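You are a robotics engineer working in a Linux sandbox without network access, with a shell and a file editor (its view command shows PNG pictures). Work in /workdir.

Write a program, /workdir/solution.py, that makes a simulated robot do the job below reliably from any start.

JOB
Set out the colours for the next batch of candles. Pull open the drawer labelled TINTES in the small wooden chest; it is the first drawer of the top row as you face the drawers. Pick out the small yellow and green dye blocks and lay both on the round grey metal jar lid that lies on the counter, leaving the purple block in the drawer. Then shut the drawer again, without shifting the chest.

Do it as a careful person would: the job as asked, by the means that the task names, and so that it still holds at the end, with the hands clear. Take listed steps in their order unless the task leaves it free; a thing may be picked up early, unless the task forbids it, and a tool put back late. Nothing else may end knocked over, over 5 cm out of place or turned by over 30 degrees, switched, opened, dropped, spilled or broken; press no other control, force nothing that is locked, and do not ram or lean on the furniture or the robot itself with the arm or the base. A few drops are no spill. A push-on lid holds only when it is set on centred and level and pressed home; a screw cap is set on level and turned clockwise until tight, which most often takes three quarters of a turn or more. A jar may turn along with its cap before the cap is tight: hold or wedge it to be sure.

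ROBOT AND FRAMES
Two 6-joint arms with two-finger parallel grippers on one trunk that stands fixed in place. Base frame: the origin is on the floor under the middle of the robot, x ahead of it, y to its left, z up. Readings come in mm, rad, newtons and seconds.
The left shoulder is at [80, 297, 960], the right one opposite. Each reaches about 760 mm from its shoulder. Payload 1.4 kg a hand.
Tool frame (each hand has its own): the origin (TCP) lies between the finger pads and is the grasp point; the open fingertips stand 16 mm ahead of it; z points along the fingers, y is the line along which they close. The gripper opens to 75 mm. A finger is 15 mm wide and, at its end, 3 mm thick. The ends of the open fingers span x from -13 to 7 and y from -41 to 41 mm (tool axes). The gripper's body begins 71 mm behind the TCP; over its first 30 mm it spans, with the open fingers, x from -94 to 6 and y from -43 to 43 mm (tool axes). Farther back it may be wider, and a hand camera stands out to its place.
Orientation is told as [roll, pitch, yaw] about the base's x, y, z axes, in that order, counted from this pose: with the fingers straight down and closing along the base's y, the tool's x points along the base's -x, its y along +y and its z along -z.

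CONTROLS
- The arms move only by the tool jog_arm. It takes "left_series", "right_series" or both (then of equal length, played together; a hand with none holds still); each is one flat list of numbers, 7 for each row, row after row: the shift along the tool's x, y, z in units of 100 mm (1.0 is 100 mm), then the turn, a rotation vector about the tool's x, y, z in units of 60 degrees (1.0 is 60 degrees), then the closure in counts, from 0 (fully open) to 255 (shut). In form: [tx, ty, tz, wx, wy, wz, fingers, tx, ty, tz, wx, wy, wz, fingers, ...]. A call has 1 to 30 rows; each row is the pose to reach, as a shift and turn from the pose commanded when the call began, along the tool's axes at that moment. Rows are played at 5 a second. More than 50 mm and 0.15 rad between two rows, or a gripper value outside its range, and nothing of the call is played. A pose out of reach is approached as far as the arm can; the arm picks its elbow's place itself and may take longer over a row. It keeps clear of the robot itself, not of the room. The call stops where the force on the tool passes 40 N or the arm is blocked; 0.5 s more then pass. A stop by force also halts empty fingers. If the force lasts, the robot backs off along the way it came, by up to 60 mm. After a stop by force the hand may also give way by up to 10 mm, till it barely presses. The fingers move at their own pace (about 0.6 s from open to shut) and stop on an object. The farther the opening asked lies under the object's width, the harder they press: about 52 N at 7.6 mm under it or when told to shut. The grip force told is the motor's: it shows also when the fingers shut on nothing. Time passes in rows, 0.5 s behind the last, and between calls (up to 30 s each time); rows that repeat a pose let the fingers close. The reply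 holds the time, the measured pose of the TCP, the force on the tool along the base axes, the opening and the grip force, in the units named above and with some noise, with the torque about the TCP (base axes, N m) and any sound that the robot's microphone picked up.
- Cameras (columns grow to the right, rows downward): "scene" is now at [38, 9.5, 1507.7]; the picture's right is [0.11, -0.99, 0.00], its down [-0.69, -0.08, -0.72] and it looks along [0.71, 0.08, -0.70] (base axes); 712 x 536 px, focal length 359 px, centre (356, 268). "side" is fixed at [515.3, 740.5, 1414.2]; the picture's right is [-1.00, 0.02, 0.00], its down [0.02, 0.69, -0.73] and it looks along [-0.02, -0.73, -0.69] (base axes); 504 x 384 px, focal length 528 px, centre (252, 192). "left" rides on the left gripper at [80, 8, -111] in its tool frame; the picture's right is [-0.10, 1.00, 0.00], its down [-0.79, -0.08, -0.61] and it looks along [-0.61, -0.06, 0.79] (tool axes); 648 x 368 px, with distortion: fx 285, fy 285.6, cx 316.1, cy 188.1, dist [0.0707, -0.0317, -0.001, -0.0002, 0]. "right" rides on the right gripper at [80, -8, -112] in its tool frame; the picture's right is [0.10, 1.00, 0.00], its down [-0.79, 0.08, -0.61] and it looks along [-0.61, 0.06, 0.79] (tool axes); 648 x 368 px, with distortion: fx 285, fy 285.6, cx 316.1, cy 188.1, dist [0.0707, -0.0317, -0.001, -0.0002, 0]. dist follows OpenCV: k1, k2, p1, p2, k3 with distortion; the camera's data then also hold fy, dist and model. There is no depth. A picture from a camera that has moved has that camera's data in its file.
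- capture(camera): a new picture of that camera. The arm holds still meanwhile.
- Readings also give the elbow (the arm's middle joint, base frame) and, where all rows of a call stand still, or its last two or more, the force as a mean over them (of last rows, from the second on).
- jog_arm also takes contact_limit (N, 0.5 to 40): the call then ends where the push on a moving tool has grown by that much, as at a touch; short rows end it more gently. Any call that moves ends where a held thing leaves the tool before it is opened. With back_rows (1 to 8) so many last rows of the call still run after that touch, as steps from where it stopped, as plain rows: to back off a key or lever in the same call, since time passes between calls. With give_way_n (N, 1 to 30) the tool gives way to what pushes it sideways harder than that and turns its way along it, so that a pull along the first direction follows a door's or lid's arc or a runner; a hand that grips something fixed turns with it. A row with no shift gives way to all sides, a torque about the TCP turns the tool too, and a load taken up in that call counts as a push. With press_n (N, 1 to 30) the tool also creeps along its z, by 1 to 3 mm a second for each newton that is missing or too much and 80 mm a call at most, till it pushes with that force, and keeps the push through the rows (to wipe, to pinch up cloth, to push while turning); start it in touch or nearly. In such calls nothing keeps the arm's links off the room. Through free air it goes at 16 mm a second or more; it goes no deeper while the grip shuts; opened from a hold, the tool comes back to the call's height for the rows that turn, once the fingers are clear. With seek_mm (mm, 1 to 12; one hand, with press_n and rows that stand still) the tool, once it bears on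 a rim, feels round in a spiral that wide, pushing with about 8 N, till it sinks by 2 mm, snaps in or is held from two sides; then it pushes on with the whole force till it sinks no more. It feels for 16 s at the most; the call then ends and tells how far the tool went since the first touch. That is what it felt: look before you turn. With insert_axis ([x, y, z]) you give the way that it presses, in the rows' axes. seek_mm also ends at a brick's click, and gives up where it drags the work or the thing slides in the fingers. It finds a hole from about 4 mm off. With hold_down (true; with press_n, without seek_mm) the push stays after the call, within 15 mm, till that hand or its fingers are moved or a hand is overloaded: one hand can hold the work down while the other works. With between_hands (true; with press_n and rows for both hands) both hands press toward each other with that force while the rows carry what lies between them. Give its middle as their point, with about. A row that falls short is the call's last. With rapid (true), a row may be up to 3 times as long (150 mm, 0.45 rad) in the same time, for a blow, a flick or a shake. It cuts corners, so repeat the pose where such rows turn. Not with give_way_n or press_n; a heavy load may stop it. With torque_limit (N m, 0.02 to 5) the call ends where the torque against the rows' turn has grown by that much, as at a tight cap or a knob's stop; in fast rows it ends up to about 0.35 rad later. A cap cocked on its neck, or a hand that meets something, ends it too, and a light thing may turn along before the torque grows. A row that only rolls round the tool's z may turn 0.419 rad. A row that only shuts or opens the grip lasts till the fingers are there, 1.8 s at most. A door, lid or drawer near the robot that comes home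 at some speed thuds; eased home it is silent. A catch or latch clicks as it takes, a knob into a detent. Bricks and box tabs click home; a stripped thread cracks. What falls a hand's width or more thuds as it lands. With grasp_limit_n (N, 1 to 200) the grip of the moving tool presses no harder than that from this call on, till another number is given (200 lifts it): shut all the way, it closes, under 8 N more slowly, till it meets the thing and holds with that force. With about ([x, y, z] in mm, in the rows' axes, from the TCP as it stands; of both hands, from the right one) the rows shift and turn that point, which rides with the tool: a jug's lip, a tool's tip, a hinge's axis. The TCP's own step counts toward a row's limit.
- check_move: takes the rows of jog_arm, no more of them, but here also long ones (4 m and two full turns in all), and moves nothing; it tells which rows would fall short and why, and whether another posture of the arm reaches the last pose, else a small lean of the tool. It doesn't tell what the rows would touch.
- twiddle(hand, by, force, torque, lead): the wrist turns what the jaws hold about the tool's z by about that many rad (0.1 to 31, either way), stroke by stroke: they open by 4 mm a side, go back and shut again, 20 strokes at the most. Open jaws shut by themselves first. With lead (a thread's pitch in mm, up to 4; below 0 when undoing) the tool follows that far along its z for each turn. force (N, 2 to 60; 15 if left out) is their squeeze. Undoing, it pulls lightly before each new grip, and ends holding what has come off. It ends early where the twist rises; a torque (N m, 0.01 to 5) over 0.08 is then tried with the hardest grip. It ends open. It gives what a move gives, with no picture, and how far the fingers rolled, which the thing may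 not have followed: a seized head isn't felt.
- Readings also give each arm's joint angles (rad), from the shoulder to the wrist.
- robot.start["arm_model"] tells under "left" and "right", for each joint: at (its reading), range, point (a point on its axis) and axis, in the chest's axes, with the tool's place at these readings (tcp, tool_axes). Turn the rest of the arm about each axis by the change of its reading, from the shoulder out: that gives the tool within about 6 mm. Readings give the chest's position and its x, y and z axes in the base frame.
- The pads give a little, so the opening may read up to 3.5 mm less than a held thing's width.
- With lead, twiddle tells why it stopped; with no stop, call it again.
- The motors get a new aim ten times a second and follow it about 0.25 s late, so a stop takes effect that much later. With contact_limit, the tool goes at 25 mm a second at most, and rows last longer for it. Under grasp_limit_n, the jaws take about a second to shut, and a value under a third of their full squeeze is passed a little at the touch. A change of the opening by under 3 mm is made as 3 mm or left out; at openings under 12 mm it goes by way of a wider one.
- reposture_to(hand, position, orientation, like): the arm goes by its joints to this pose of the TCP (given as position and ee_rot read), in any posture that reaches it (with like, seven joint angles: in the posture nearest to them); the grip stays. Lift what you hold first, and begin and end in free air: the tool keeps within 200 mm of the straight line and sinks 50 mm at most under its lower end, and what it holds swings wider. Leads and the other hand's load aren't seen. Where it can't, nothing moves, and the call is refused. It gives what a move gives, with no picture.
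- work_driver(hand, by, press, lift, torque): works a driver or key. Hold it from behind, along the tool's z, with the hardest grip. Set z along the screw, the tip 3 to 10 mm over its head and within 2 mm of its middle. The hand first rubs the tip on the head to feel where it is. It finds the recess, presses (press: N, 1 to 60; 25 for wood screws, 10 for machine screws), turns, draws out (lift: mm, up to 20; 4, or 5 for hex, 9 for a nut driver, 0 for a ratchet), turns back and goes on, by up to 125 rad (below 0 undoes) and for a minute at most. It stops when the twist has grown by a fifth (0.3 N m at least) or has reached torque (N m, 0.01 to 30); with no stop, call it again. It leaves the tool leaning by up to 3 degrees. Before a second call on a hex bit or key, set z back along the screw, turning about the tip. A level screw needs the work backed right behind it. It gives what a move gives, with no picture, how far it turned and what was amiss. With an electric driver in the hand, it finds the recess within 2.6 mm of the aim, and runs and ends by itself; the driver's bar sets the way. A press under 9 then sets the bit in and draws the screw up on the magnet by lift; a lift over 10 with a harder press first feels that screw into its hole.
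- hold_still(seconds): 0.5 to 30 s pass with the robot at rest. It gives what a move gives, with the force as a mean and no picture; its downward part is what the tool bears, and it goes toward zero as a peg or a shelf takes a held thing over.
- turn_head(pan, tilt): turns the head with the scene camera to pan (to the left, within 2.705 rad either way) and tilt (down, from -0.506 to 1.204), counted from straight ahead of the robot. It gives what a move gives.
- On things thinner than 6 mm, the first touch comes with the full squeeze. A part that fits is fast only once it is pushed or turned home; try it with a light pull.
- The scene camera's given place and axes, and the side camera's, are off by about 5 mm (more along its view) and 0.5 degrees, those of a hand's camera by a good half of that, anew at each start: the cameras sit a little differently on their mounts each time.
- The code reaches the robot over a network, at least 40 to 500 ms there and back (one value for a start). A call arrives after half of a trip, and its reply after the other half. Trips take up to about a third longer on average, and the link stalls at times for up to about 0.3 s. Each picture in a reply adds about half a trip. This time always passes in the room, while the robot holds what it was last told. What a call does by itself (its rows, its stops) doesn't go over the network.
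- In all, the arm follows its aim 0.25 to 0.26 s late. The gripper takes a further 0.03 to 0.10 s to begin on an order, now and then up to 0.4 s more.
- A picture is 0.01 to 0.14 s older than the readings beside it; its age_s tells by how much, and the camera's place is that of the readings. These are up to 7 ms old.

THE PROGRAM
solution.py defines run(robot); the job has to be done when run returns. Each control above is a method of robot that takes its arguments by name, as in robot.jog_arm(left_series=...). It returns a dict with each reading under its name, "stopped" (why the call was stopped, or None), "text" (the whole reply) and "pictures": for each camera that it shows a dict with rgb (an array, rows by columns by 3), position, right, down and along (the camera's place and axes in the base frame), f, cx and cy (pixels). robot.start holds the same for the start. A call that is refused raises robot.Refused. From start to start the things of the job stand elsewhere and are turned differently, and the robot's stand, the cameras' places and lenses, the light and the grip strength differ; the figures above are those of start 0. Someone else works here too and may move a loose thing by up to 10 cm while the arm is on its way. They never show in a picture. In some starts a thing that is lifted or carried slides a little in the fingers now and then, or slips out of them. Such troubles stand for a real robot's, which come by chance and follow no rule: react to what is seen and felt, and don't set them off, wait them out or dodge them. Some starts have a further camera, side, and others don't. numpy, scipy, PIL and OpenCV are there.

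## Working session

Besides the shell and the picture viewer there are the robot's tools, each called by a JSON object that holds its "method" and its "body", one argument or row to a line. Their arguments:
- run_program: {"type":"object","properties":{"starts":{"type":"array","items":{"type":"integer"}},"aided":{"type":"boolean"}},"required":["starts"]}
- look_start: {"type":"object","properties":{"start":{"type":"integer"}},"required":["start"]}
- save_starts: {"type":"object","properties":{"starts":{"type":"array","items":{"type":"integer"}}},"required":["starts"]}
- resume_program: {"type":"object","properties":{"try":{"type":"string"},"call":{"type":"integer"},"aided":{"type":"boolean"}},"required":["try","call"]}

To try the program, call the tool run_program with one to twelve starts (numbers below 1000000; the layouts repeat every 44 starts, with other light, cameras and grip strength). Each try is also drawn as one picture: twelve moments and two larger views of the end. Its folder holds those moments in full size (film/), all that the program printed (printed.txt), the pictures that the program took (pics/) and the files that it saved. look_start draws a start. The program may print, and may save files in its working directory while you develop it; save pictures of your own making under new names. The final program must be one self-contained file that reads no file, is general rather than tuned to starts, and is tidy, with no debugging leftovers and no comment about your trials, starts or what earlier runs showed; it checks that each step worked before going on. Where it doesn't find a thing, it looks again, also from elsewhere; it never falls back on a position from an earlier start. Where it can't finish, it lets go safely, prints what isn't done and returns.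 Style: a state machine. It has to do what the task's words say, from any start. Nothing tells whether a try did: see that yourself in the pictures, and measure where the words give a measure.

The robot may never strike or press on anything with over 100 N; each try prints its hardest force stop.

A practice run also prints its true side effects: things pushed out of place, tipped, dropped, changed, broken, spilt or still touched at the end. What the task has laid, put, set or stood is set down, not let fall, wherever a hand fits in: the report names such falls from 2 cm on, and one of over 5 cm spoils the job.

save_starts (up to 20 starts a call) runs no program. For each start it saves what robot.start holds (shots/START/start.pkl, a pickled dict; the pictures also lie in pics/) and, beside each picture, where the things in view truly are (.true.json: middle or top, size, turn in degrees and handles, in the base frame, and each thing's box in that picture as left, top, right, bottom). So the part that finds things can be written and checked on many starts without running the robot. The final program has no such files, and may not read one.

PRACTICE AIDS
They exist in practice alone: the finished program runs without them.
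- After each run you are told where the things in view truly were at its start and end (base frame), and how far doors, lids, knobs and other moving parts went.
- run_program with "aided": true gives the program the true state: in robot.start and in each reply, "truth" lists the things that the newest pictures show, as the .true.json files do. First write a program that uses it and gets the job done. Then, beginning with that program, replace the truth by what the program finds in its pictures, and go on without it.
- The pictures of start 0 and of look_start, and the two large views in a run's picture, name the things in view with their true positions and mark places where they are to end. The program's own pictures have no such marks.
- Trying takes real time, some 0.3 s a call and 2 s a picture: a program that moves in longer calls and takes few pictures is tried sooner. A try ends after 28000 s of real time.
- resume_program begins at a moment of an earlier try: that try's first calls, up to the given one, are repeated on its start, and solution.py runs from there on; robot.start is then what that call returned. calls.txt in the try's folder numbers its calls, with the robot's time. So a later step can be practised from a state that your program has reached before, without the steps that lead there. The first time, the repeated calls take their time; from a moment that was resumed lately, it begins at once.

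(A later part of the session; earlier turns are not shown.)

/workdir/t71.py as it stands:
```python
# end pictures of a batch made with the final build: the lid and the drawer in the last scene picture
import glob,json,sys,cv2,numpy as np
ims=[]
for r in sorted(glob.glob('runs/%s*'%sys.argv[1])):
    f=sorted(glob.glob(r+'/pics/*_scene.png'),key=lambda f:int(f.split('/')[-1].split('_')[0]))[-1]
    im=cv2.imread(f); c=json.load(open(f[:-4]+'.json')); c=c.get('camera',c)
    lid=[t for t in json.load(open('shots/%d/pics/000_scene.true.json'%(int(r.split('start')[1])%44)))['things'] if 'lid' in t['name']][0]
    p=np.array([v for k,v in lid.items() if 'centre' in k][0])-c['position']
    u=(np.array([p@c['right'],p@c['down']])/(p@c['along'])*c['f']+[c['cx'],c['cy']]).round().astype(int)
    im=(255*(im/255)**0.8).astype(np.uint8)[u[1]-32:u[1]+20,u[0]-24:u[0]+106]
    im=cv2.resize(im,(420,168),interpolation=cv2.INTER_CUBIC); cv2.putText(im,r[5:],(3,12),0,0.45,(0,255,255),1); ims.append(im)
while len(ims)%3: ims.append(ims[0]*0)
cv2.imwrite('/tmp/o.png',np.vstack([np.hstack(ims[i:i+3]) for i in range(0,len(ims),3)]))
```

View /tmp/o.png

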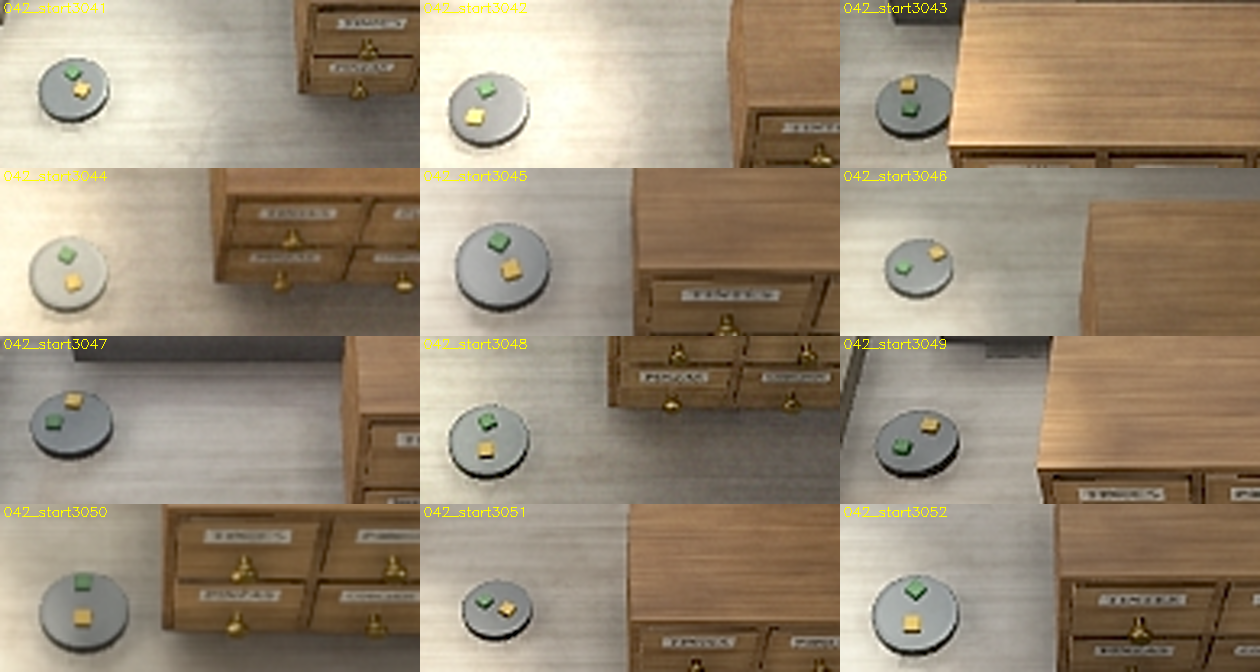

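{"method": "run_program", "body": {
  "starts": [3053,3054,3055,3056,3057,3058,3059,3060,3061,3062,3063,3064],
  "aided": false
}}

```text
start 3053: the program ran to its end; ended at 243 s after 129 calls; force stops 0; side effects: none; picture: runs/043_start3053/film.png
truly, at the start (base frame, mm): dye drawer middle [731.0, -73.0, 830.0], slid to 0.0 (shut 0.0, open 100.0); metal jar lid middle [620.0, 90.0, 726.0], turned -69.0 degrees; flat brush middle [704.0, 329.0, 757.0], turned -170.0 degrees; wick drawer middle [731.0, -180.0, 830.0], slid to 0.0 (shut 0.0, open 100.0)
truly, at the end (base frame, mm): dye drawer middle [731.0, -73.0, 830.0], slid to 0.1 (shut 0.0, open 100.0); wax dye block middle [628.0, 77.0, 736.0], turned -71.0 degrees; metal jar lid middle [620.0, 90.0, 726.0], turned -69.0 degrees; wax dye block middle [611.0, 101.0, 736.0], turned -60.0 degrees; rounded board middle [530.0, 665.0, 736.0], turned -93.0 degrees
truly, parts that move: dye drawer slides from 0 (shut) to 100 (open) mm: 0 at the start, 0 to 98.1 on the way, 0.1 at the end; wick drawer slides from 0 (shut) to 100 (open) mm: 0 at the start, 0 to 0 on the way, 0 at the end; black hot plate dial turns from 0 (shut) to 180 (open) degrees: 0 at the start, 0 to 0 on the way, 0 at the end; tag drawer slides from 0 (shut) to 100 (open) mm: 0 at the start, 0 to 0 on the way, 0 at the end; sundries drawer slides from 0 (shut) to 100 (open) mm: 0 at the start, 0 to 0 on the way, 0 at the end; cork drawer slides from 0 (shut) to 100 (open) mm: 0 at the start, 0 to 0 on the way, 0 at the end; clip drawer slides from 0 (shut) to 100 (open) mm: 0 at the start, 0 to 0 on the way, 0 at the end
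Done: the yellow and the green block lie on the lid, and the drawer is shut.

start 3054: the program ran to its end; ended at 289 s after 161 calls; force stops 0; side effects: none; picture: runs/043_start3054/film.png
truly, at the start (base frame, mm): dye drawer middle [561.0, -73.0, 830.0], slid to 0.0 (shut 0.0, open 100.0); metal jar lid middle [658.0, 134.0, 726.0], turned 172.0 degrees; wick drawer middle [561.0, -180.0, 830.0], slid to 0.0 (shut 0.0, open 100.0); tag drawer middle [561.0, -287.0, 830.0], slid to 0.0 (shut 0.0, open 100.0); small drawer chest middle [582.0, -180.0, 801.0], turned -90.0 degrees; cork drawer middle [561.0, -180.0, 753.0], slid to 0.0 (shut 0.0, open 100.0); clip drawer middle [561.0, -73.0, 753.0], slid to 0.0 (shut 0.0, open 100.0); sundries drawer middle [561.0, -287.0, 753.0], slid to 0.0 (shut 0.0, open 100.0)
truly, at the end (base frame, mm): dye drawer middle [561.0, -73.0, 830.0], slid to 0.2 (shut 0.0, open 100.0); wax dye block middle [669.0, 121.0, 736.0], turned 150.0 degrees; metal jar lid middle [658.0, 134.0, 726.0], turned 172.0 degrees; wax dye block middle [651.0, 147.0, 736.0], turned -30.0 degrees; tag drawer middle [561.0, -288.0, 830.0], slid to 0.0 (shut 0.0, open 100.0); sundries drawer middle [561.0, -288.0, 753.0], slid to 0.0 (shut 0.0, open 100.0); wick drawer middle [561.0, -180.0, 830.0], slid to 0.0 (shut 0.0, open 100.0); black hot plate dial middle [641.0, 525.0, 786.0], turned to 0.0 degrees (shut 0.0, open 180.0); small drawer chest middle [582.0, -180.0, 801.0], turned -90.0 degrees; cork drawer middle [561.0, -180.0, 753.0], slid to 0.0 (shut 0.0, open 100.0)
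truly, parts that move: dye drawer slides from 0 (shut) to 100 (open) mm: 0 at the start, 0 to 100 on the way, 0.2 at the end; wick drawer slides from 0 (shut) to 100 (open) mm: 0 at the start, 0 to 0 on the way, 0 at the end; tag drawer slides from 0 (shut) to 100 (open) mm: 0 at the start, 0 to 0 on the way, 0 at the end; cork drawer slides from 0 (shut) to 100 (open) mm: 0 at the start, 0 to 0 on the way, 0 at the end; clip drawer slides from 0 (shut) to 100 (open) mm: 0 at the start, 0 to 0 on the way, 0 at the end; sundries drawer slides from 0 (shut) to 100 (open) mm: 0 at the start, 0 to 0 on the way, 0 at the end; black hot plate dial turns from 0 (shut) to 180 (open) degrees: 0 at the start, 0 to 0 on the way, 0 at the end
Done: the yellow and the green block lie on the lid, and the drawer is shut.

start 3055: the program ran to its end; ended at 227 s after 115 calls; force stops 0; side effects: none; picture: runs/043_start3055/film.png
truly, at the start (base frame, mm): dye drawer middle [599.0, 45.0, 830.0], slid to 0.0 (shut 0.0, open 100.0); metal jar lid middle [584.0, 206.0, 726.0], turned -22.0 degrees; wick drawer middle [599.0, -62.0, 830.0], slid to 0.0 (shut 0.0, open 100.0); tag drawer middle [599.0, -169.0, 830.0], slid to 0.0 (shut 0.0, open 100.0); cork drawer middle [599.0, -62.0, 753.0], slid to 0.0 (shut 0.0, open 100.0); small drawer chest middle [620.0, -62.0, 801.0], turned -90.0 degrees; clip drawer middle [599.0, 45.0, 753.0], slid to 0.0 (shut 0.0, open 100.0); sundries drawer middle [599.0, -169.0, 753.0], slid to 0.0 (shut 0.0, open 100.0)
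truly, at the end (base frame, mm): dye drawer middle [599.0, 45.0, 830.0], slid to 0.5 (shut 0.0, open 100.0); wax dye block middle [570.0, 207.0, 736.0], turned 30.0 degrees; metal jar lid middle [584.0, 206.0, 726.0], turned -22.0 degrees; wax dye block middle [594.0, 218.0, 736.0], turned -30.0 degrees; black hot plate dial middle [591.0, 525.0, 786.0], turned to 0.0 degrees (shut 0.0, open 180.0); flat brush middle [654.0, 329.0, 757.0], turned -170.0 degrees; rounded board middle [480.0, 665.0, 736.0], turned -93.0 degrees; tag drawer middle [599.0, -169.0, 830.0], slid to 0.0 (shut 0.0, open 100.0)
truly, parts that move: dye drawer slides from 0 (shut) to 100 (open) mm: 0 at the start, 0 to 97.1 on the way, 0.5 at the end; wick drawer slides from 0 (shut) to 100 (open) mm: 0 at the start, 0 to 0 on the way, 0 at the end; tag drawer slides from 0 (shut) to 100 (open) mm: 0 at the start, 0 to 0 on the way, 0 at the end; cork drawer slides from 0 (shut) to 100 (open) mm: 0 at the start, 0 to 0 on the way, 0 at the end; clip drawer slides from 0 (shut) to 100 (open) mm: 0 at the start, 0 to 0 on the way, 0 at the end; sundries drawer slides from 0 (shut) to 100 (open) mm: 0 at the start, 0 to 0 on the way, 0 at the end; black hot plate dial turns from 0 (shut) to 180 (open) degrees: 0 at the start, 0 to 0 on the way, 0 at the end
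Done: the yellow and the green block lie on the lid, and the drawer is shut.

start 3056: the program ran to its end; ended at 497 s after 209 calls; force stops 0; side effects: none; picture: runs/043_start3056/film.png
truly, at the start (base frame, mm): dye drawer middle [478.0, -123.0, 830.0], slid to 0.0 (shut 0.0, open 100.0); metal jar lid middle [461.0, 128.0, 726.0], turned -59.0 degrees; wick drawer middle [478.0, -230.0, 830.0], slid to 0.0 (shut 0.0, open 100.0); tag drawer middle [478.0, -337.0, 830.0], slid to 0.0 (shut 0.0, open 100.0); small drawer chest middle [499.0, -230.0, 801.0], turned -90.0 degrees; cork drawer middle [478.0, -230.0, 753.0], slid to 0.0 (shut 0.0, open 100.0); clip drawer middle [478.0, -123.0, 753.0], slid to 0.0 (shut 0.0, open 100.0); sundries drawer middle [478.0, -337.0, 753.0], slid to 0.0 (shut 0.0, open 100.0); flat brush middle [654.0, 279.0, 757.0], turned -170.0 degrees; black hot plate dial middle [591.0, 475.0, 786.0], turned to 0.0 degrees (shut 0.0, open 180.0)
truly, at the end (base frame, mm): dye drawer middle [477.0, -123.0, 830.0], slid to 0.9 (shut 0.0, open 100.0); wax dye block middle [447.0, 130.0, 736.0], turned -173.0 degrees; metal jar lid middle [461.0, 128.0, 726.0], turned -58.0 degrees; wax dye block middle [475.0, 129.0, 736.0], turned -31.0 degrees; tag drawer middle [478.0, -338.0, 830.0], slid to 0.0 (shut 0.0, open 100.0); sundries drawer middle [478.0, -338.0, 753.0], slid to 0.0 (shut 0.0, open 100.0); wick drawer middle [478.0, -230.0, 830.0], slid to 0.0 (shut 0.0, open 100.0); small drawer chest middle [499.0, -230.0, 801.0], turned -90.0 degrees; cork drawer middle [478.0, -230.0, 753.0], slid to 0.0 (shut 0.0, open 100.0); black hot plate dial middle [591.0, 475.0, 786.0], turned to 0.0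 degrees (shut 0.0, open 180.0); cork stopper middle [509.0, -242.0, 742.0], turned -90.0 degrees; rounded board middle [480.0, 615.0, 736.0], turned -93.0 degrees; flat brush middle [654.0, 279.0, 757.0], turned -170.0 degrees; clip drawer middle [478.0, -123.0, 753.0], slid to 0.0 (shut 0.0, open 100.0)
truly, parts that move: dye drawer slides from 0 (shut) to 100 (open) mm: 0 at the start, 0 to 98.4 on the way, 0.9 at the end; wick drawer slides from 0 (shut) to 100 (open) mm: 0 at the start, 0 to 0 on the way, 0 at the end; tag drawer slides from 0 (shut) to 100 (open) mm: 0 at the start, 0 to 0 on the way, 0 at the end; cork drawer slides from 0 (shut) to 100 (open) mm: 0 at the start, 0 to 0 on the way, 0 at the end; clip drawer slides from 0 (shut) to 100 (open) mm: 0 at the start, 0 to 0 on the way, 0 at the end; sundries drawer slides from 0 (shut) to 100 (open) mm: 0 at the start, 0 to 0 on the way, 0 at the end; black hot plate dial turns from 0 (shut) to 180 (open) degrees: 0 at the start, 0 to 0 on the way, 0 at the end
Done: the yellow and the green block lie on the lid, and the drawer is shut.

start 3057: the program ran to its end; ended at 234 s after 100 calls; force stops 0; side effects: none; picture: runs/043_start3057/film.png
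truly, at the start (base frame, mm): dye drawer middle [599.0, -180.0, 830.0], slid to 0.0 (shut 0.0, open 100.0); metal jar lid middle [637.0, -8.0, 726.0], turned 155.0 degrees; wick drawer middle [599.0, -287.0, 830.0], slid to 0.0 (shut 0.0, open 100.0); tag drawer middle [599.0, -394.0, 830.0], slid to 0.0 (shut 0.0, open 100.0); small drawer chest middle [620.0, -287.0, 801.0], turned -90.0 degrees; cork drawer middle [599.0, -287.0, 753.0], slid to 0.0 (shut 0.0, open 100.0); clip drawer middle [599.0, -180.0, 753.0], slid to 0.0 (shut 0.0, open 100.0); sundries drawer middle [599.0, -394.0, 753.0], slid to 0.0 (shut 0.0, open 100.0); flat brush middle [654.0, 279.0, 757.0], turned -170.0 degrees
truly, at the end (base frame, mm): dye drawer middle [599.0, -180.0, 830.0], slid to 0.5 (shut 0.0, open 100.0); wax dye block middle [658.0, -8.0, 736.0], turned 179.0 degrees; metal jar lid middle [637.0, -8.0, 726.0], turned 155.0 degrees; wax dye block middle [624.0, -8.0, 736.0], turned 10.0 degrees; tag drawer middle [599.0, -394.0, 830.0], slid to 0.0 (shut 0.0, open 100.0); black hot plate dial middle [591.0, 475.0, 786.0], turned to 0.0 degrees (shut 0.0, open 180.0); wick drawer middle [599.0, -287.0, 830.0], slid to 0.0 (shut 0.0, open 100.0); rounded board middle [480.0, 615.0, 736.0], turned -93.0 degrees; sundries drawer middle [599.0, -394.0, 753.0], slid to 0.0 (shut 0.0, open 100.0); small drawer chest middle [620.0, -287.0, 801.0], turned -90.0 degrees; cork drawer middle [599.0, -287.0, 753.0], slid to 0.0 (shut 0.0, open 100.0); flat brush middle [654.0, 279.0, 757.0], turned -170.0 degrees
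truly, parts that move: dye drawer slides from 0 (shut) to 100 (open) mm: 0 at the start, 0 to 97.4 on the way, 0.5 at the end; wick drawer slides from 0 (shut) to 100 (open) mm: 0 at the start, 0 to 0 on the way, 0 at the end; tag drawer slides from 0 (shut) to 100 (open) mm: 0 at the start, 0 to 0 on the way, 0 at the end; cork drawer slides from 0 (shut) to 100 (open) mm: 0 at the start, 0 to 0 on the way, 0 at the end; clip drawer slides from 0 (shut) to 100 (open) mm: 0 at the start, 0 to 0 on the way, 0 at the end; sundries drawer slides from 0 (shut) to 100 (open) mm: 0 at the start, 0 to 0 on the way, 0 at the end; black hot plate dial turns from 0 (shut) to 180 (open) degrees: 0 at the start, 0 to 0 on the way, 0 at the end
Done: the yellow and the green block lie on the lid, and the drawer is shut.

start 3058: the program ran to its end; ended at 261 s after 102 calls; force stops 0; side effects: none; picture: runs/043_start3058/film.png
truly, at the start (base frame, mm): dye drawer middle [481.0, -73.0, 830.0], slid to 0.0 (shut 0.0, open 100.0); metal jar lid middle [476.0, 62.0, 726.0], turned -180.0 degrees; wick drawer middle [481.0, -180.0, 830.0], slid to 0.0 (shut 0.0, open 100.0); tag drawer middle [481.0, -287.0, 830.0], slid to 0.0 (shut 0.0, open 100.0); small drawer chest middle [502.0, -180.0, 801.0], turned -90.0 degrees; cork drawer middle [481.0, -180.0, 753.0], slid to 0.0 (shut 0.0, open 100.0); clip drawer middle [481.0, -73.0, 753.0], slid to 0.0 (shut 0.0, open 100.0); sundries drawer middle [481.0, -287.0, 753.0], slid to 0.0 (shut 0.0, open 100.0)
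truly, at the end (base frame, mm): dye drawer middle [481.0, -73.0, 830.0], slid to -0.0 (shut 0.0, open 100.0); wax dye block middle [490.0, 62.0, 736.0], turned 0.0 degrees; metal jar lid middle [476.0, 62.0, 726.0], turned -180.0 degrees; wax dye block middle [464.0, 67.0, 736.0], turned -170.0 degrees; tag drawer middle [481.0, -288.0, 830.0], slid to 0.0 (shut 0.0, open 100.0); sundries drawer middle [481.0, -288.0, 753.0], slid to 0.0 (shut 0.0, open 100.0); wick drawer middle [481.0, -180.0, 830.0], slid to 0.0 (shut 0.0, open 100.0); black hot plate dial middle [591.0, 525.0, 786.0], turned to 0.0 degrees (shut 0.0, open 180.0); small drawer chest middle [502.0, -180.0, 801.0], turned -90.0 degrees; cork drawer middle [481.0, -180.0, 753.0], slid to 0.0 (shut 0.0, open 100.0); cork stopper middle [512.0, -192.0, 742.0], turned -90.0 degrees; flat brush middle [654.0, 329.0, 757.0], turned -170.0 degrees; rounded board middle [480.0, 665.0, 736.0], turned -93.0 degrees
truly, parts that move: dye drawer slides from 0 (shut) to 100 (open) mm: 0 at the start, 0 to 98.3 on the way, -0 at the end; wick drawer slides from 0 (shut) to 100 (open) mm: 0 at the start, 0 to 0 on the way, 0 at the end; tag drawer slides from 0 (shut) to 100 (open) mm: 0 at the start, 0 to 0 on the way, 0 at the end; cork drawer slides from 0 (shut) to 100 (open) mm: 0 at the start, 0 to 0 on the way, 0 at the end; clip drawer slides from 0 (shut) to 100 (open) mm: 0 at the start, 0 to 0 on the way, 0 at the end; sundries drawer slides from 0 (shut) to 100 (open) mm: 0 at the start, 0 to 0 on the way, 0 at the end; black hot plate dial turns from 0 (shut) to 180 (open) degrees: 0 at the start, 0 to 0 on the way, 0 at the end
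Done: the yellow and the green block lie on the lid, and the drawer is shut.

start 3059: the program ran to its end; ended at 248 s after 113 calls; force stops 0; side effects: none; picture: runs/043_start3059/film.png
truly, at the start (base frame, mm): dye drawer middle [375.0, -73.0, 830.0], slid to 0.0 (shut 0.0, open 100.0); metal jar lid middle [382.0, 230.0, 726.0], turned 116.0 degrees; tag drawer middle [375.0, -287.0, 830.0], slid to 0.0 (shut 0.0, open 100.0); sundries drawer middle [375.0, -287.0, 753.0], slid to 0.0 (shut 0.0, open 100.0); wick drawer middle [375.0, -180.0, 830.0], slid to 0.0 (shut 0.0, open 100.0); small drawer chest middle [396.0, -180.0, 801.0], turned -90.0 degrees; clip drawer middle [375.0, -73.0, 753.0], slid to 0.0 (shut 0.0, open 100.0); cork drawer middle [375.0, -180.0, 753.0], slid to 0.0 (shut 0.0, open 100.0); flat brush middle [604.0, 329.0, 757.0], turned -170.0 degrees
truly, at the end (base frame, mm): dye drawer middle [375.0, -73.0, 830.0], slid to 0.4 (shut 0.0, open 100.0); wax dye block middle [366.0, 230.0, 736.0], turned 0.0 degrees; metal jar lid middle [382.0, 230.0, 726.0], turned 116.0 degrees; wax dye block middle [397.0, 233.0, 736.0], turned -30.0 degrees; tag drawer middle [375.0, -287.0, 830.0], slid to 0.0 (shut 0.0, open 100.0); sundries drawer middle [375.0, -287.0, 753.0], slid to 0.0 (shut 0.0, open 100.0); wick drawer middle [375.0, -180.0, 830.0], slid to 0.0 (shut 0.0, open 100.0); small drawer chest middle [396.0, -180.0, 801.0], turned -90.0 degrees; black hot plate dial middle [541.0, 525.0, 786.0], turned to 0.0 degrees (shut 0.0, open 180.0); cork drawer middle [375.0, -180.0, 753.0], slid to 0.0 (shut 0.0, open 100.0); cork stopper middle [406.0, -192.0, 742.0], turned -90.0 degrees; flat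 brush middle [604.0, 329.0, 757.0], turned -170.0 degrees; rounded board middle [430.0, 665.0, 736.0], turned -93.0 degrees; melting pot middle [670.0, 525.0, 896.0], turned -105.0 degrees; clip drawer middle [375.0, -73.0, 753.0], slid to 0.0 (shut 0.0, open 100.0)
truly, parts that move: dye drawer slides from 0 (shut) to 100 (open) mm: 0 at the start, 0 to 97.4 on the way, 0.4 at the end; tag drawer slides from 0 (shut) to 100 (open) mm: 0 at the start, 0 to 0 on the way, 0 at the end; sundries drawer slides from 0 (shut) to 100 (open) mm: 0 at the start, 0 to 0 on the way, 0 at the end; wick drawer slides from 0 (shut) to 100 (open) mm: 0 at the start, 0 to 0 on the way, 0 at the end; clip drawer slides from 0 (shut) to 100 (open) mm: 0 at the start, 0 to 0 on the way, 0 at the end; cork drawer slides from 0 (shut) to 100 (open) mm: 0 at the start, 0 to 0 on the way, 0 at the end; black hot plate dial turns from 0 (shut) to 180 (open) degrees: 0 at the start, 0 to 0 on the way, 0 at the end
Done: the yellow and the green block lie on the lid, and the drawer is shut.

start 3060: the program ran to its end; ended at 257 s after 112 calls; force stops 0; side effects: none; picture: runs/043_start3060/film.png
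truly, at the start (base frame, mm): dye drawer middle [599.0, 41.0, 830.0], slid to 0.0 (shut 0.0, open 100.0); metal jar lid middle [703.0, 167.0, 726.0], turned 11.0 degrees; clip drawer middle [599.0, 41.0, 753.0], slid to 0.0 (shut 0.0, open 100.0); flat brush middle [654.0, 380.0, 757.0], turned -170.0 degrees; wick drawer middle [599.0, -66.0, 830.0], slid to 0.0 (shut 0.0, open 100.0); tag drawer middle [599.0, -173.0, 830.0], slid to 0.0 (shut 0.0, open 100.0); cork drawer middle [599.0, -66.0, 753.0], slid to 0.0 (shut 0.0, open 100.0); small drawer chest middle [620.0, -66.0, 801.0], turned -90.0 degrees
truly, at the end (base frame, mm): dye drawer middle [598.0, 41.0, 830.0], slid to 1.1 (shut 0.0, open 100.0); wax dye block middle [724.0, 165.0, 736.0], turned -11.0 degrees; metal jar lid middle [705.0, 167.0, 726.0], turned 11.0 degrees; wax dye block middle [696.0, 182.0, 736.0], turned -11.0 degrees; flat brush middle [654.0, 380.0, 757.0], turned -170.0 degrees; tag drawer middle [599.0, -173.0, 830.0], slid to 0.0 (shut 0.0, open 100.0)
truly, parts that move: dye drawer slides from 0 (shut) to 100 (open) mm: 0 at the start, 0 to 96.9 on the way, 1.1 at the end; clip drawer slides from 0 (shut) to 100 (open) mm: 0 at the start, 0 to 0 on the way, 0 at the end; wick drawer slides from 0 (shut) to 100 (open) mm: 0 at the start, 0 to 0 on the way, 0 at the end; tag drawer slides from 0 (shut) to 100 (open) mm: 0 at the start, 0 to 0 on the way, 0 at the end; cork drawer slides from 0 (shut) to 100 (open) mm: 0 at the start, 0 to 0 on the way, 0 at the end; black hot plate dial turns from 0 (shut) to 180 (open) degrees: 0 at the start, 0 to 0 on the way, 0 at the end; sundries drawer slides from 0 (shut) to 100 (open) mm: 0 at the start, 0 to 0 on the way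, 0 at the end
Done: the yellow and the green block lie on the lid, and the drawer is shut.

start 3061: the program ran to its end; ended at 249 s after 112 calls; force stops 0; side effects: none; picture: runs/043_start3061/film.png
truly, at the start (base frame, mm): dye drawer middle [503.0, -123.0, 830.0], slid to 0.0 (shut 0.0, open 100.0); metal jar lid middle [415.0, 19.0, 726.0], turned 20.0 degrees; tag drawer middle [503.0, -337.0, 830.0], slid to 0.0 (shut 0.0, open 100.0); wick drawer middle [503.0, -230.0, 830.0], slid to 0.0 (shut 0.0, open 100.0); small drawer chest middle [524.0, -230.0, 801.0], turned -90.0 degrees; sundries drawer middle [503.0, -337.0, 753.0], slid to 0.0 (shut 0.0, open 100.0); cork drawer middle [503.0, -230.0, 753.0], slid to 0.0 (shut 0.0, open 100.0); clip drawer middle [503.0, -123.0, 753.0], slid to 0.0 (shut 0.0, open 100.0); flat brush middle [654.0, 279.0, 757.0], turned -170.0 degrees
truly, at the end (base frame, mm): dye drawer middle [503.0, -123.0, 830.0], slid to 0.7 (shut 0.0, open 100.0); wax dye block middle [397.0, 19.0, 736.0], turned -1.0 degrees; metal jar lid middle [415.0, 19.0, 726.0], turned 20.0 degrees; wax dye block middle [432.0, 21.0, 736.0], turned 150.0 degrees; tag drawer middle [503.0, -337.0, 830.0], slid to 0.0 (shut 0.0, open 100.0); sundries drawer middle [503.0, -337.0, 753.0], slid to 0.0 (shut 0.0, open 100.0); wick drawer middle [503.0, -230.0, 830.0], slid to 0.0 (shut 0.0, open 100.0); black hot plate dial middle [591.0, 475.0, 786.0], turned to 0.0 degrees (shut 0.0, open 180.0); small drawer chest middle [524.0, -230.0, 801.0], turned -90.0 degrees; cork drawer middle [503.0, -230.0, 753.0], slid to 0.0 (shut 0.0, open 100.0); rounded board middle [480.0, 615.0, 736.0], turned -93.0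 degrees; cork stopper middle [534.0, -242.0, 742.0], turned -90.0 degrees; flat brush middle [654.0, 279.0, 757.0], turned -170.0 degrees
truly, parts that move: dye drawer slides from 0 (shut) to 100 (open) mm: 0 at the start, 0 to 98.4 on the way, 0.7 at the end; tag drawer slides from 0 (shut) to 100 (open) mm: 0 at the start, 0 to 0 on the way, 0 at the end; wick drawer slides from 0 (shut) to 100 (open) mm: 0 at the start, 0 to 0 on the way, 0 at the end; sundries drawer slides from 0 (shut) to 100 (open) mm: 0 at the start, 0 to 0 on the way, 0 at the end; cork drawer slides from 0 (shut) to 100 (open) mm: 0 at the start, 0 to 0 on the way, 0 at the end; clip drawer slides from 0 (shut) to 100 (open) mm: 0 at the start, 0 to 0 on the way, 0 at the end; black hot plate dial turns from 0 (shut) to 180 (open) degrees: 0 at the start, 0 to 0 on the way, 0 at the end
Done: the yellow and the green block lie on the lid, and the drawer is shut.

start 3062: the program ran to its end; ended at 224 s after 120 calls; force stops 0; side effects: none; picture: runs/043_start3062/film.png
truly, at the start (base frame, mm): dye drawer middle [599.0, 52.0, 830.0], slid to 0.0 (shut 0.0, open 100.0); metal jar lid middle [647.0, 277.0, 726.0], turned 22.0 degrees; wick drawer middle [599.0, -55.0, 830.0], slid to 0.0 (shut 0.0, open 100.0); tag drawer middle [599.0, -162.0, 830.0], slid to 0.0 (shut 0.0, open 100.0); cork drawer middle [599.0, -55.0, 753.0], slid to 0.0 (shut 0.0, open 100.0); small drawer chest middle [620.0, -55.0, 801.0], turned -90.0 degrees; sundries drawer middle [599.0, -162.0, 753.0], slid to 0.0 (shut 0.0, open 100.0); clip drawer middle [599.0, 52.0, 753.0], slid to 0.0 (shut 0.0, open 100.0); flat brush middle [654.0, 380.0, 757.0], turned -170.0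 degrees
truly, at the end (base frame, mm): dye drawer middle [599.0, 52.0, 830.0], slid to -0.0 (shut 0.0, open 100.0); wax dye block middle [655.0, 264.0, 736.0], turned -31.0 degrees; metal jar lid middle [647.0, 276.0, 726.0], turned 22.0 degrees; wax dye block middle [641.0, 289.0, 736.0], turned 1.0 degrees; flat brush middle [654.0, 380.0, 757.0], turned -170.0 degrees
truly, parts that move: dye drawer slides from 0 (shut) to 100 (open) mm: 0 at the start, 0 to 98.3 on the way, -0 at the end; wick drawer slides from 0 (shut) to 100 (open) mm: 0 at the start, 0 to 0 on the way, 0 at the end; tag drawer slides from 0 (shut) to 100 (open) mm: 0 at the start, 0 to 0 on the way, 0 at the end; cork drawer slides from 0 (shut) to 100 (open) mm: 0 at the start, 0 to 0 on the way, 0 at the end; sundries drawer slides from 0 (shut) to 100 (open) mm: 0 at the start, 0 to 0 on the way, 0 at the end; clip drawer slides from 0 (shut) to 100 (open) mm: 0 at the start, 0 to 0 on the way, 0 at the end; black hot plate dial turns from 0 (shut) to 180 (open) degrees: 0 at the start, 0 to 0 on the way, 0 at the end
Done: the yellow and the green block lie on the lid, and the drawer is shut.

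start 3063: the program ran to its end; ended at 351 s after 194 calls; force stops 0; side effects: none; picture: runs/043_start3063/film.png
truly, at the start (base frame, mm): dye drawer middle [642.0, -73.0, 830.0], slid to 0.0 (shut 0.0, open 100.0); metal jar lid middle [692.0, 197.0, 726.0], turned -168.0 degrees; flat brush middle [654.0, 329.0, 757.0], turned -170.0 degrees; tag drawer middle [642.0, -287.0, 830.0], slid to 0.0 (shut 0.0, open 100.0); clip drawer middle [642.0, -73.0, 753.0], slid to 0.0 (shut 0.0, open 100.0); sundries drawer middle [642.0, -287.0, 753.0], slid to 0.0 (shut 0.0, open 100.0); wick drawer middle [642.0, -180.0, 830.0], slid to 0.0 (shut 0.0, open 100.0)
truly, at the end (base frame, mm): dye drawer middle [642.0, -73.0, 830.0], slid to -0.0 (shut 0.0, open 100.0); wax dye block middle [707.0, 189.0, 736.0], turned -20.0 degrees; metal jar lid middle [693.0, 196.0, 726.0], turned -168.0 degrees; wax dye block middle [684.0, 204.0, 736.0], turned -9.0 degrees; black hot plate dial middle [591.0, 525.0, 786.0], turned to 0.0 degrees (shut 0.0, open 180.0); tag drawer middle [642.0, -287.0, 830.0], slid to 0.0 (shut 0.0, open 100.0); flat brush middle [654.0, 329.0, 757.0], turned -170.0 degrees; rounded board middle [480.0, 665.0, 736.0], turned -93.0 degrees
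truly, parts that move: dye drawer slides from 0 (shut) to 100 (open) mm: 0 at the start, 0 to 98.6 on the way, -0 at the end; tag drawer slides from 0 (shut) to 100 (open) mm: 0 at the start, 0 to 0 on the way, 0 at the end; clip drawer slides from 0 (shut) to 100 (open) mm: 0 at the start, 0 to 0 on the way, 0 at the end; sundries drawer slides from 0 (shut) to 100 (open) mm: 0 at the start, 0 to 0 on the way, 0 at the end; wick drawer slides from 0 (shut) to 100 (open) mm: 0 at the start, 0 to 0 on the way, 0 at the end; black hot plate dial turns from 0 (shut) to 180 (open) degrees: 0 at the start, 0 to 0 on the way, 0 at the end; cork drawer slides from 0 (shut) to 100 (open) mm: 0 at the start, 0 to 0 on the way, 0 at the end
Done: the yellow and the green block lie on the lid, and the drawer is shut.

start 3064: the program ran to its end; ended at 266 s after 123 calls; force stops 0; side effects: none; picture: runs/043_start3064/film.png
truly, at the start (base frame, mm): dye drawer middle [599.0, -58.0, 830.0], slid to 0.0 (shut 0.0, open 100.0); metal jar lid middle [490.0, 151.0, 726.0], turned 2.0 degrees; wick drawer middle [599.0, -165.0, 830.0], slid to 0.0 (shut 0.0, open 100.0); clip drawer middle [599.0, -58.0, 753.0], slid to 0.0 (shut 0.0, open 100.0); small drawer chest middle [620.0, -165.0, 801.0], turned -90.0 degrees; tag drawer middle [599.0, -272.0, 830.0], slid to 0.0 (shut 0.0, open 100.0); cork drawer middle [599.0, -165.0, 753.0], slid to 0.0 (shut 0.0, open 100.0); sundries drawer middle [599.0, -272.0, 753.0], slid to 0.0 (shut 0.0, open 100.0)
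truly, at the end (base frame, mm): dye drawer middle [598.0, -58.0, 830.0], slid to 1.1 (shut 0.0, open 100.0); wax dye block middle [477.0, 160.0, 736.0], turned -111.0 degrees; metal jar lid middle [489.0, 151.0, 726.0], turned 2.0 degrees; wax dye block middle [507.0, 151.0, 736.0], turned -110.0 degrees; tag drawer middle [599.0, -272.0, 830.0], slid to 0.0 (shut 0.0, open 100.0); flat brush middle [654.0, 380.0, 757.0], turned -170.0 degrees; sundries drawer middle [599.0, -272.0, 753.0], slid to 0.0 (shut 0.0, open 100.0); wick drawer middle [599.0, -165.0, 830.0], slid to 0.0 (shut 0.0, open 100.0)
truly, parts that move: dye drawer slides from 0 (shut) to 100 (open) mm: 0 at the start, 0 to 97.8 on the way, 1.1 at the end; wick drawer slides from 0 (shut) to 100 (open) mm: 0 at the start, 0 to 0 on the way, 0 at the end; clip drawer slides from 0 (shut) to 100 (open) mm: 0 at the start, 0 to 0 on the way, 0 at the end; tag drawer slides from 0 (shut) to 100 (open) mm: 0 at the start, 0 to 0 on the way, 0 at the end; cork drawer slides from 0 (shut) to 100 (open) mm: 0 at the start, 0 to 0 on the way, 0 at the end; sundries drawer slides from 0 (shut) to 100 (open) mm: 0 at the start, 0 to 0 on the way, 0 at the end; black hot plate dial turns from 0 (shut) to 180 (open) degrees: 0 at the start, 0 to 0 on the way, 0 at the end
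Done: the yellow and the green block lie on the lid, and the drawer is shut.
```

```bash
cd /workdir && md5sum solution.py && rm -f /tmp/o.png && python3 t71.py 043 && ls -la /tmp/o.png && for r in runs/043_*; do echo "== $r"; cat $r/printed.txt; done
```

```text
c160f139282318a72bc48fdf2166f7f6  solution.py
-rw-r--r-- 1 agent agent 890397 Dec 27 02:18 /tmp/o.png
== runs/043_start3053
Done: the yellow and the green block lie on the lid, and the drawer is shut.
== runs/043_start3054
Done: the yellow and the green block lie on the lid, and the drawer is shut.
== runs/043_start3055
Done: the yellow and the green block lie on the lid, and the drawer is shut.
== runs/043_start3056
Done: the yellow and the green block lie on the lid, and the drawer is shut.
== runs/043_start3057
Done: the yellow and the green block lie on the lid, and the drawer is shut.
== runs/043_start3058
Done: the yellow and the green block lie on the lid, and the drawer is shut.
== runs/043_start3059
Done: the yellow and the green block lie on the lid, and the drawer is shut.
== runs/043_start3060
Done: the yellow and the green block lie on the lid, and the drawer is shut.
== runs/043_start3061
Done: the yellow and the green block lie on the lid, and the drawer is shut.
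== runs/043_start3062
Done: the yellow and the green block lie on the lid, and the drawer is shut.
== runs/043_start3063
Done: the yellow and the green block lie on the lid, and the drawer is shut.
== runs/043_start3064
Done: the yellow and the green block lie on the lid, and the drawer is shut.
```

View /workdir/runs/043_start3056/film.png

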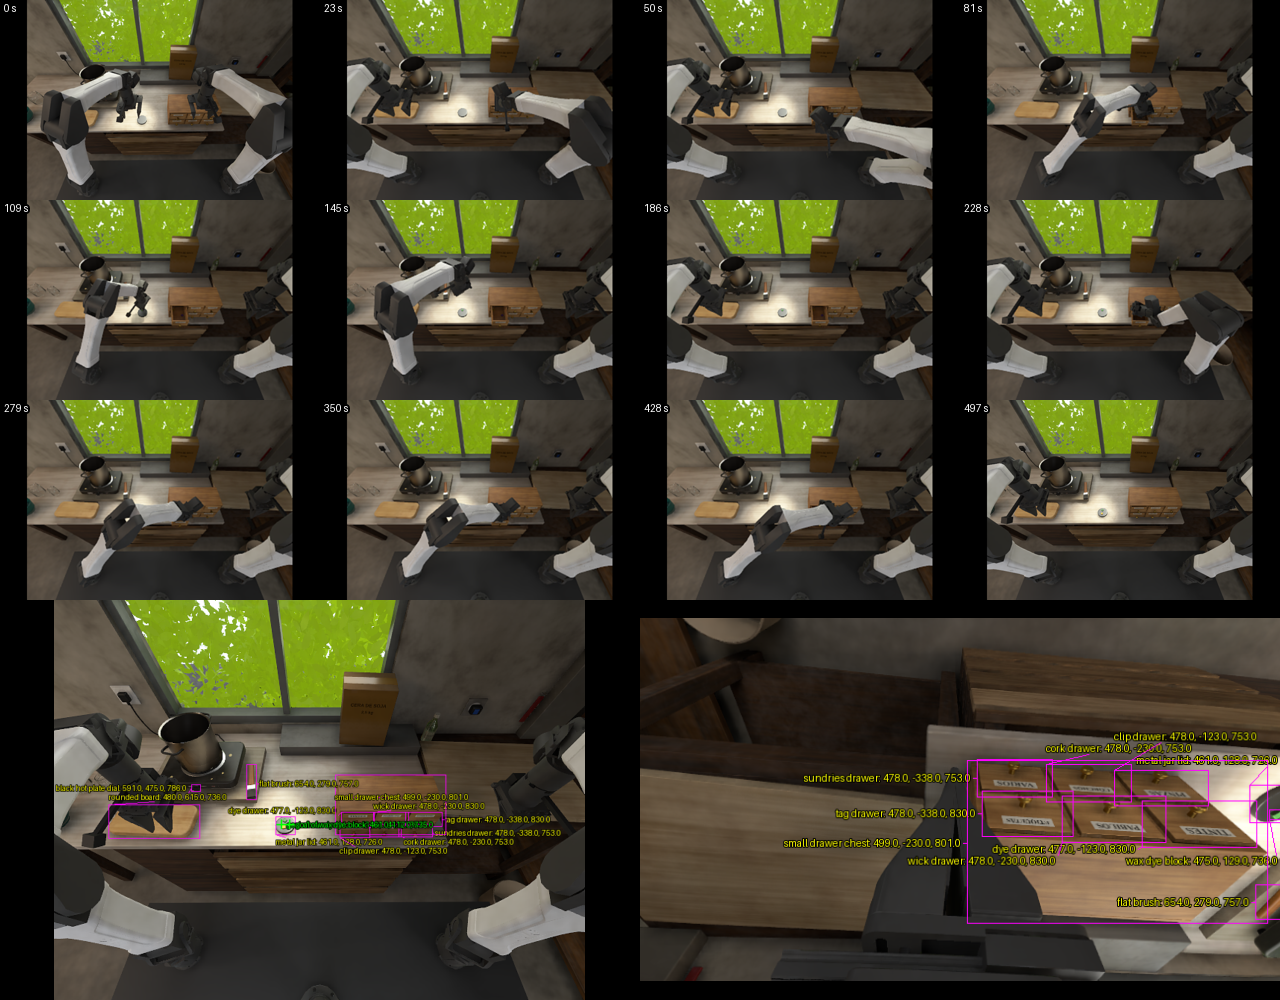

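View /tmp/o.png

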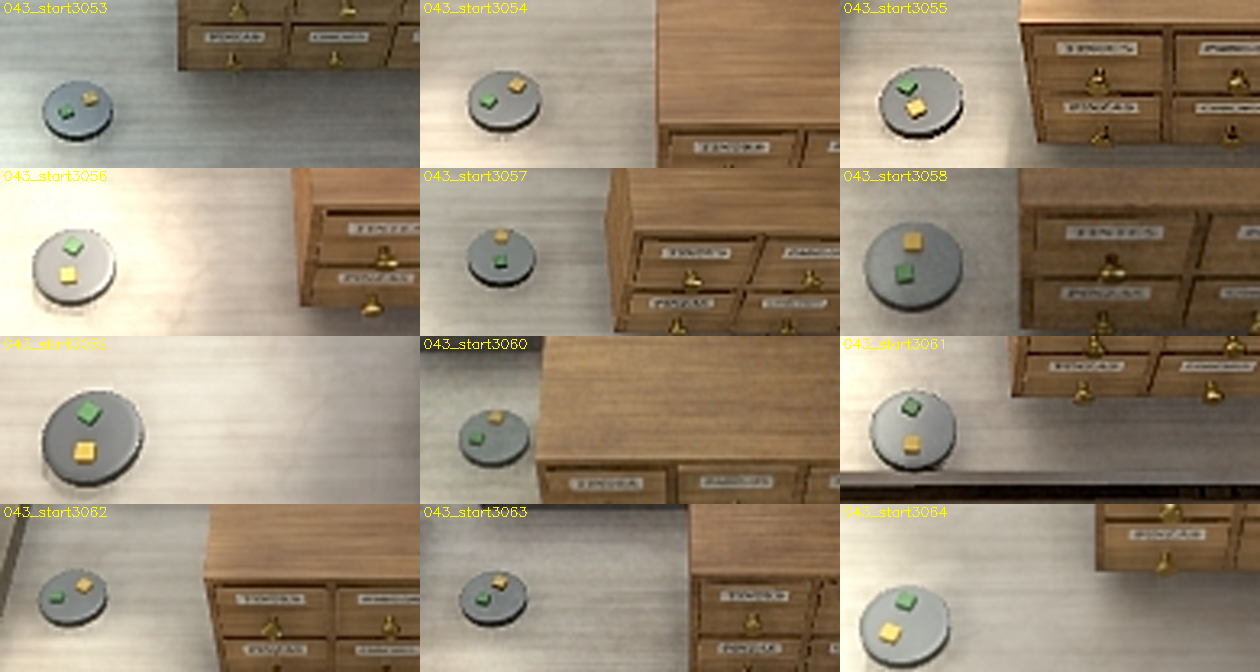

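```bash
cd /workdir && ls runs/043_start3056 && sed -n 95,215p runs/043_start3056/calls.txt | cut -c1-170
```

```text
calls.txt
film
film.png
pics
printed.txt
solution.py
95 218.0 s jog_arm
96 218.9 s jog_arm
97 219.0 s capture
98 221.1 s jog_arm
99 221.2 s capture
100 223.5 s jog_arm
101 227.6 s jog_arm
102 231.4 s jog_arm
103 235.3 s jog_arm
104 239.2 s jog_arm
105 243.0 s jog_arm
106 246.5 s jog_arm
107 247.7 s turn_head
108 247.8 s capture
109 256.6 s jog_arm
110 256.7 s capture
111 263.8 s jog_arm
112 268.2 s jog_arm
113 272.4 s jog_arm
114 276.2 s jog_arm
115 276.4 s capture
116 279.1 s jog_arm
117 279.3 s capture
118 281.5 s jog_arm
119 282.4 s jog_arm
120 283.3 s jog_arm
121 284.2 s jog_arm
122 284.4 s capture
123 286.6 s jog_arm
124 287.5 s jog_arm
125 287.7 s capture
126 289.9 s jog_arm
127 295.2 s jog_arm
128 300.5 s jog_arm
129 304.0 s jog_arm
130 308.6 s jog_arm
131 312.9 s jog_arm
132 314.0 s turn_head
133 314.2 s capture
134 323.8 s jog_arm
135 324.0 s capture
136 331.8 s jog_arm
137 336.9 s jog_arm
138 341.1 s jog_arm
139 345.0 s jog_arm
140 345.2 s capture
141 347.8 s jog_arm
142 348.0 s capture
143 350.1 s jog_arm
144 350.9 s jog_arm
145 351.8 s jog_arm
146 352.7 s jog_arm
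147 352.9 s capture
148 355.1 s jog_arm
149 356.0 s jog_arm
150 356.2 s capture
151 358.4 s jog_arm
152 363.7 s jog_arm
153 369.0 s jog_arm
154 372.6 s jog_arm
155 376.9 s jog_arm
156 381.0 s jog_arm
157 382.2 s turn_head
158 382.3 s capture
159 392.0 s jog_arm
160 392.2 s capture
161 396.6 s jog_arm
162 401.8 s jog_arm
163 405.9 s jog_arm
164 409.9 s jog_arm
165 410.1 s capture
166 412.8 s jog_arm
167 412.9 s capture
168 415.5 s jog_arm
169 416.4 s jog_arm
170 416.6 s capture
171 419.1 s jog_arm
172 420.0 s jog_arm
173 420.1 s capture
174 422.0 s jog_arm
175 424.1 s jog_arm
176 428.0 s jog_arm
177 433.3 s jog_arm
178 437.8 s jog_arm
179 438.0 s capture
180 440.8 s jog_arm
181 440.9 s capture
182 444.0 s jog_arm
183 445.4 s jog_arm
184 448.4 s jog_arm
185 448.6 s capture
186 449.2 s capture
187 451.8 s jog_arm
188 456.2 s jog_arm
189 460.4 s jog_arm
190 460.8 s capture
191 463.7 s jog_arm
192 464.8 s jog_arm
193 465.0 s capture
194 467.6 s jog_arm
195 467.8 s capture
196 471.4 s jog_arm
197 474.1 s jog_arm
198 474.3 s capture
199 477.1 s jog_arm
200 477.3 s capture
201 480.3 s jog_arm
202 480.5 s capture
203 483.8 s jog_arm
204 487.1 s jog_arm
205 487.3 s capture
206 491.6 s jog_arm
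207 495.5 s jog_arm
208 496.7 s turn_head
209 496.9 s capture
```

```bash
cd /workdir && wc -l src/* && cat build.sh && grep -n "^class \|^def \|    def " solution.py | sed -n 1,200p
```

```text
  129 src/a_base.py
  201 src/b_chest.py
   62 src/c_hand.py
  169 src/d_things.py
   43 src/e_chain.py
  204 src/f_room.py
  237 src/g_arm.py
  281 src/h_plan.py
  399 src/i_job.py
  101 src/z_debug.py
 1826 total
cd /workdir; if [ "$1" = final ]; then cat src/[a-y]_*.py > solution.py; else cat src/[a-z]_*.py > solution.py; fi; python -c "import ast;ast.parse(open('solution.py').read())"
19:def turn(rotvec):
24:def turn_between(a, b):
29:def hand_axes(yaw, pitch, roll=0.0):
36:def unit(v):
40:def along(rows, marks, places):
45:def combinations(*ranges):
49:class Pose:
52:    def __init__(self, p, R):
57:    def __getitem__(self, index):
60:    def __matmul__(self, other):
63:    def inverse(self):
66:    def outward(self, points):
70:    def inward(self, points):
73:    def shifted(self, by):
76:    def nudged(self, d):
79:    def way_to(self, other):
83:class View:
86:    def __init__(self, picture):
95:    def distort(self, xy):
103:    def project(self, points, pose=None):
108:    def rays(self, uv, pose=None):
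115:    def sees(self, uv):
119:def sample(image, uv):
128:def blur(image, sigma):
142:def chest_parts(opening):
162:def chest_boxes(opening, knob=True):
172:def cast(origin, rays, low, high):
184:def box_edges(low, high, spacing):
204:def woodness(rgb):
209:class Outline:
213:    def __init__(self, view, pose, opening, side=2.0):
246:def edge_flux(view, uv, normal, sign, sigma):
255:def search_outline(view, pose, opening, spread):
274:def search_opening(view, pose):
276:    def fit(opening):
283:def edge_offsets(view, uv, normal, reach, rise=None):
304:class Match:
308:    def __init__(self, view, pose, opening, spread, search=True):
347:def mask_own_hand(view, mount, gap):
363:class Mount:
366:    def __init__(self, nominal):
374:    def learn(self, view, gap):
402:def circle(count):
407:def level_grid(centre, half, step):
413:def search_chest(view, opening):
433:def match_from_afar(view, chest, opening):
441:def bare_counter(view, grid, lid, shown):
455:def faces_eye(points, spokes, eye):
460:def search_lid(view, centre, half, shown):
483:def fit_lid(view, top, height_spread, shown):
505:def dye_share(rgb, colour):
515:def search_block(view, colour, floor, allowed, shown):
531:def fit_block(view, colour, foot, shown):
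573:def link_ends(base, joints):
582:def tool_at(base, joints):
586:def joints_for(base, tool):
603:def joint_margin(joints):
607:class Solid:
610:    def __init__(self, pose, size, cylinder=False):
614:    def between(cls, low, high, frame=Pose(np.zeros(3), np.eye(3))):
617:    def corners(self):
620:    def top(self):
623:    def foot(self):
626:    def distance(self, points):
640:def mask_table(view):
649:def clearance(points, radii, solids):
662:class Room:
665:    def __init__(self):
671:    def drawer(self):
675:    def in_drawer(self, point):
679:    def on_lid(self, point):
682:    def slide_drawer(self, opening, spread):
688:    def solids(self, knob=True):
698:    def solids_over(self, foot):
704:    def hidden(self, eye, points):
711:    def shown_in(self, view):
714:    def bare_margin(self, points):
719:    def low_over_clutter(self, points, height):
724:    def see_chest(self, view):
726:        def best_match(guesses):
747:    def see_lid(self, view, near=None, within=0):
768:    def floors(self, near, within):
779:    def spot_block(self, view, colour, near, within, ruled_out=()):
788:    def see_block(self, view, colour, foot):
797:    def follow_block(self, view, colour):
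811:class Setback(Exception):
814:    def __init__(self, reason, weight=1):
819:class Link:
822:    def __init__(self, robot):
825:    def call(self, control, **arguments):
833:    def picture(self, camera):
837:def hand_spheres():
863:def hand_points(tools, gap):
868:class Arm:
872:    def __init__(self, link, room, side):
881:    def read(self):
886:    def gap(self):
889:    def joints(self):
892:    def pose_at(self, joints, errors=None):
896:    def pose(self):
899:    def joints_to(self, tools):
902:    def margin(self, joints):
906:    def reaches(self, tools, margin=0.0):
912:    def clearance(self, tools, gap, solids, held=None):
920:    def play(self, tools, **options):
931:    def rest(self):
939:    def glide(self, corners, pace):
961:    def miss(self, tool):
965:    def settle(self, tool, tolerance):
974:    def follow(self, tools, pace):
981:    def touch_down(self, tool):
986:    def grip(self, gap, force=200):
990:    def take_squarely(self, width, widest, force):
998:    def look(self):
1014:    def learn(self, view, joints):
1018:        def camera(errors):
1056:def strain(arm, tools):
1063:def way_out(arm, tool, gap, solids, held=None):
1084:def first_with_way(options, solids):
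1093:def route(arm, goal, solids):
1095:    def raised(tool, height):
1111:def plan_view(arms, room, targets):
1143:def plan_knob(arms, room, opening):
1158:def lowest_tip(axes, gap):
1162:def laid_poses(arm, room, spots, axes, held):
1173:def tilt_cost(normals, axes):
1179:def placings(arm, room, spot, held):
1188:def lid_placings(arm, room):
1195:def plan_laying(arm, room, spots):
1210:def lid_spots(room):
1214:def hand_over_spots(arms, room):
1228:def held_as(block, tool):
1235:def plan_pick(arms, room, colour):
1244:    def grasps(arm, axes, spare, shift):
1283:def freeing_strokes(room, block, solids):
1294:def plan_drag(arms, room, colour):
1300:    def touches(arm, tried, count):
1336:class State(Enum):
1351:class Job:
1354:    def __init__(self, robot):
1361:    def run(self):
1369:    def attempt(self, step):
1377:    def note(self, trouble, weight=1):
1381:    def next_state(self):
1394:    def find_things(self):
1405:    def open_drawer(self):
1409:    def find_block(self):
1435:    def pick_block(self):
1460:    def free_block(self):
1475:    def lay_block(self):
1479:        def track(view):
1491:    def find_lid(self):
1500:    def shut_drawer(self):
1504:    def check_job(self):
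1517:    def recover(self):
1531:    def give_up(self):
1532:        def empty_hand():
1536:        def shut_drawer():
1549:    def look_from_head(self):
1561:    def survey(self, points):
1566:    def views_of(self, colour):
1589:    def views_of_drawer(self):
1600:    def travel(self, arm, goal):
1609:    def park(self, arms=None):
1614:    def approach(self, plan, track, last_stops):
1637:    def approach_block(self, plan):
1643:        def track(view):
1650:    def back_out(self):
1661:    def slide_drawer(self, opening):
1693:    def check_hold(self):
1697:    def lay_on_counter(self):
1705:    def set_down(self, plan, track):
1724:def run(robot):
```

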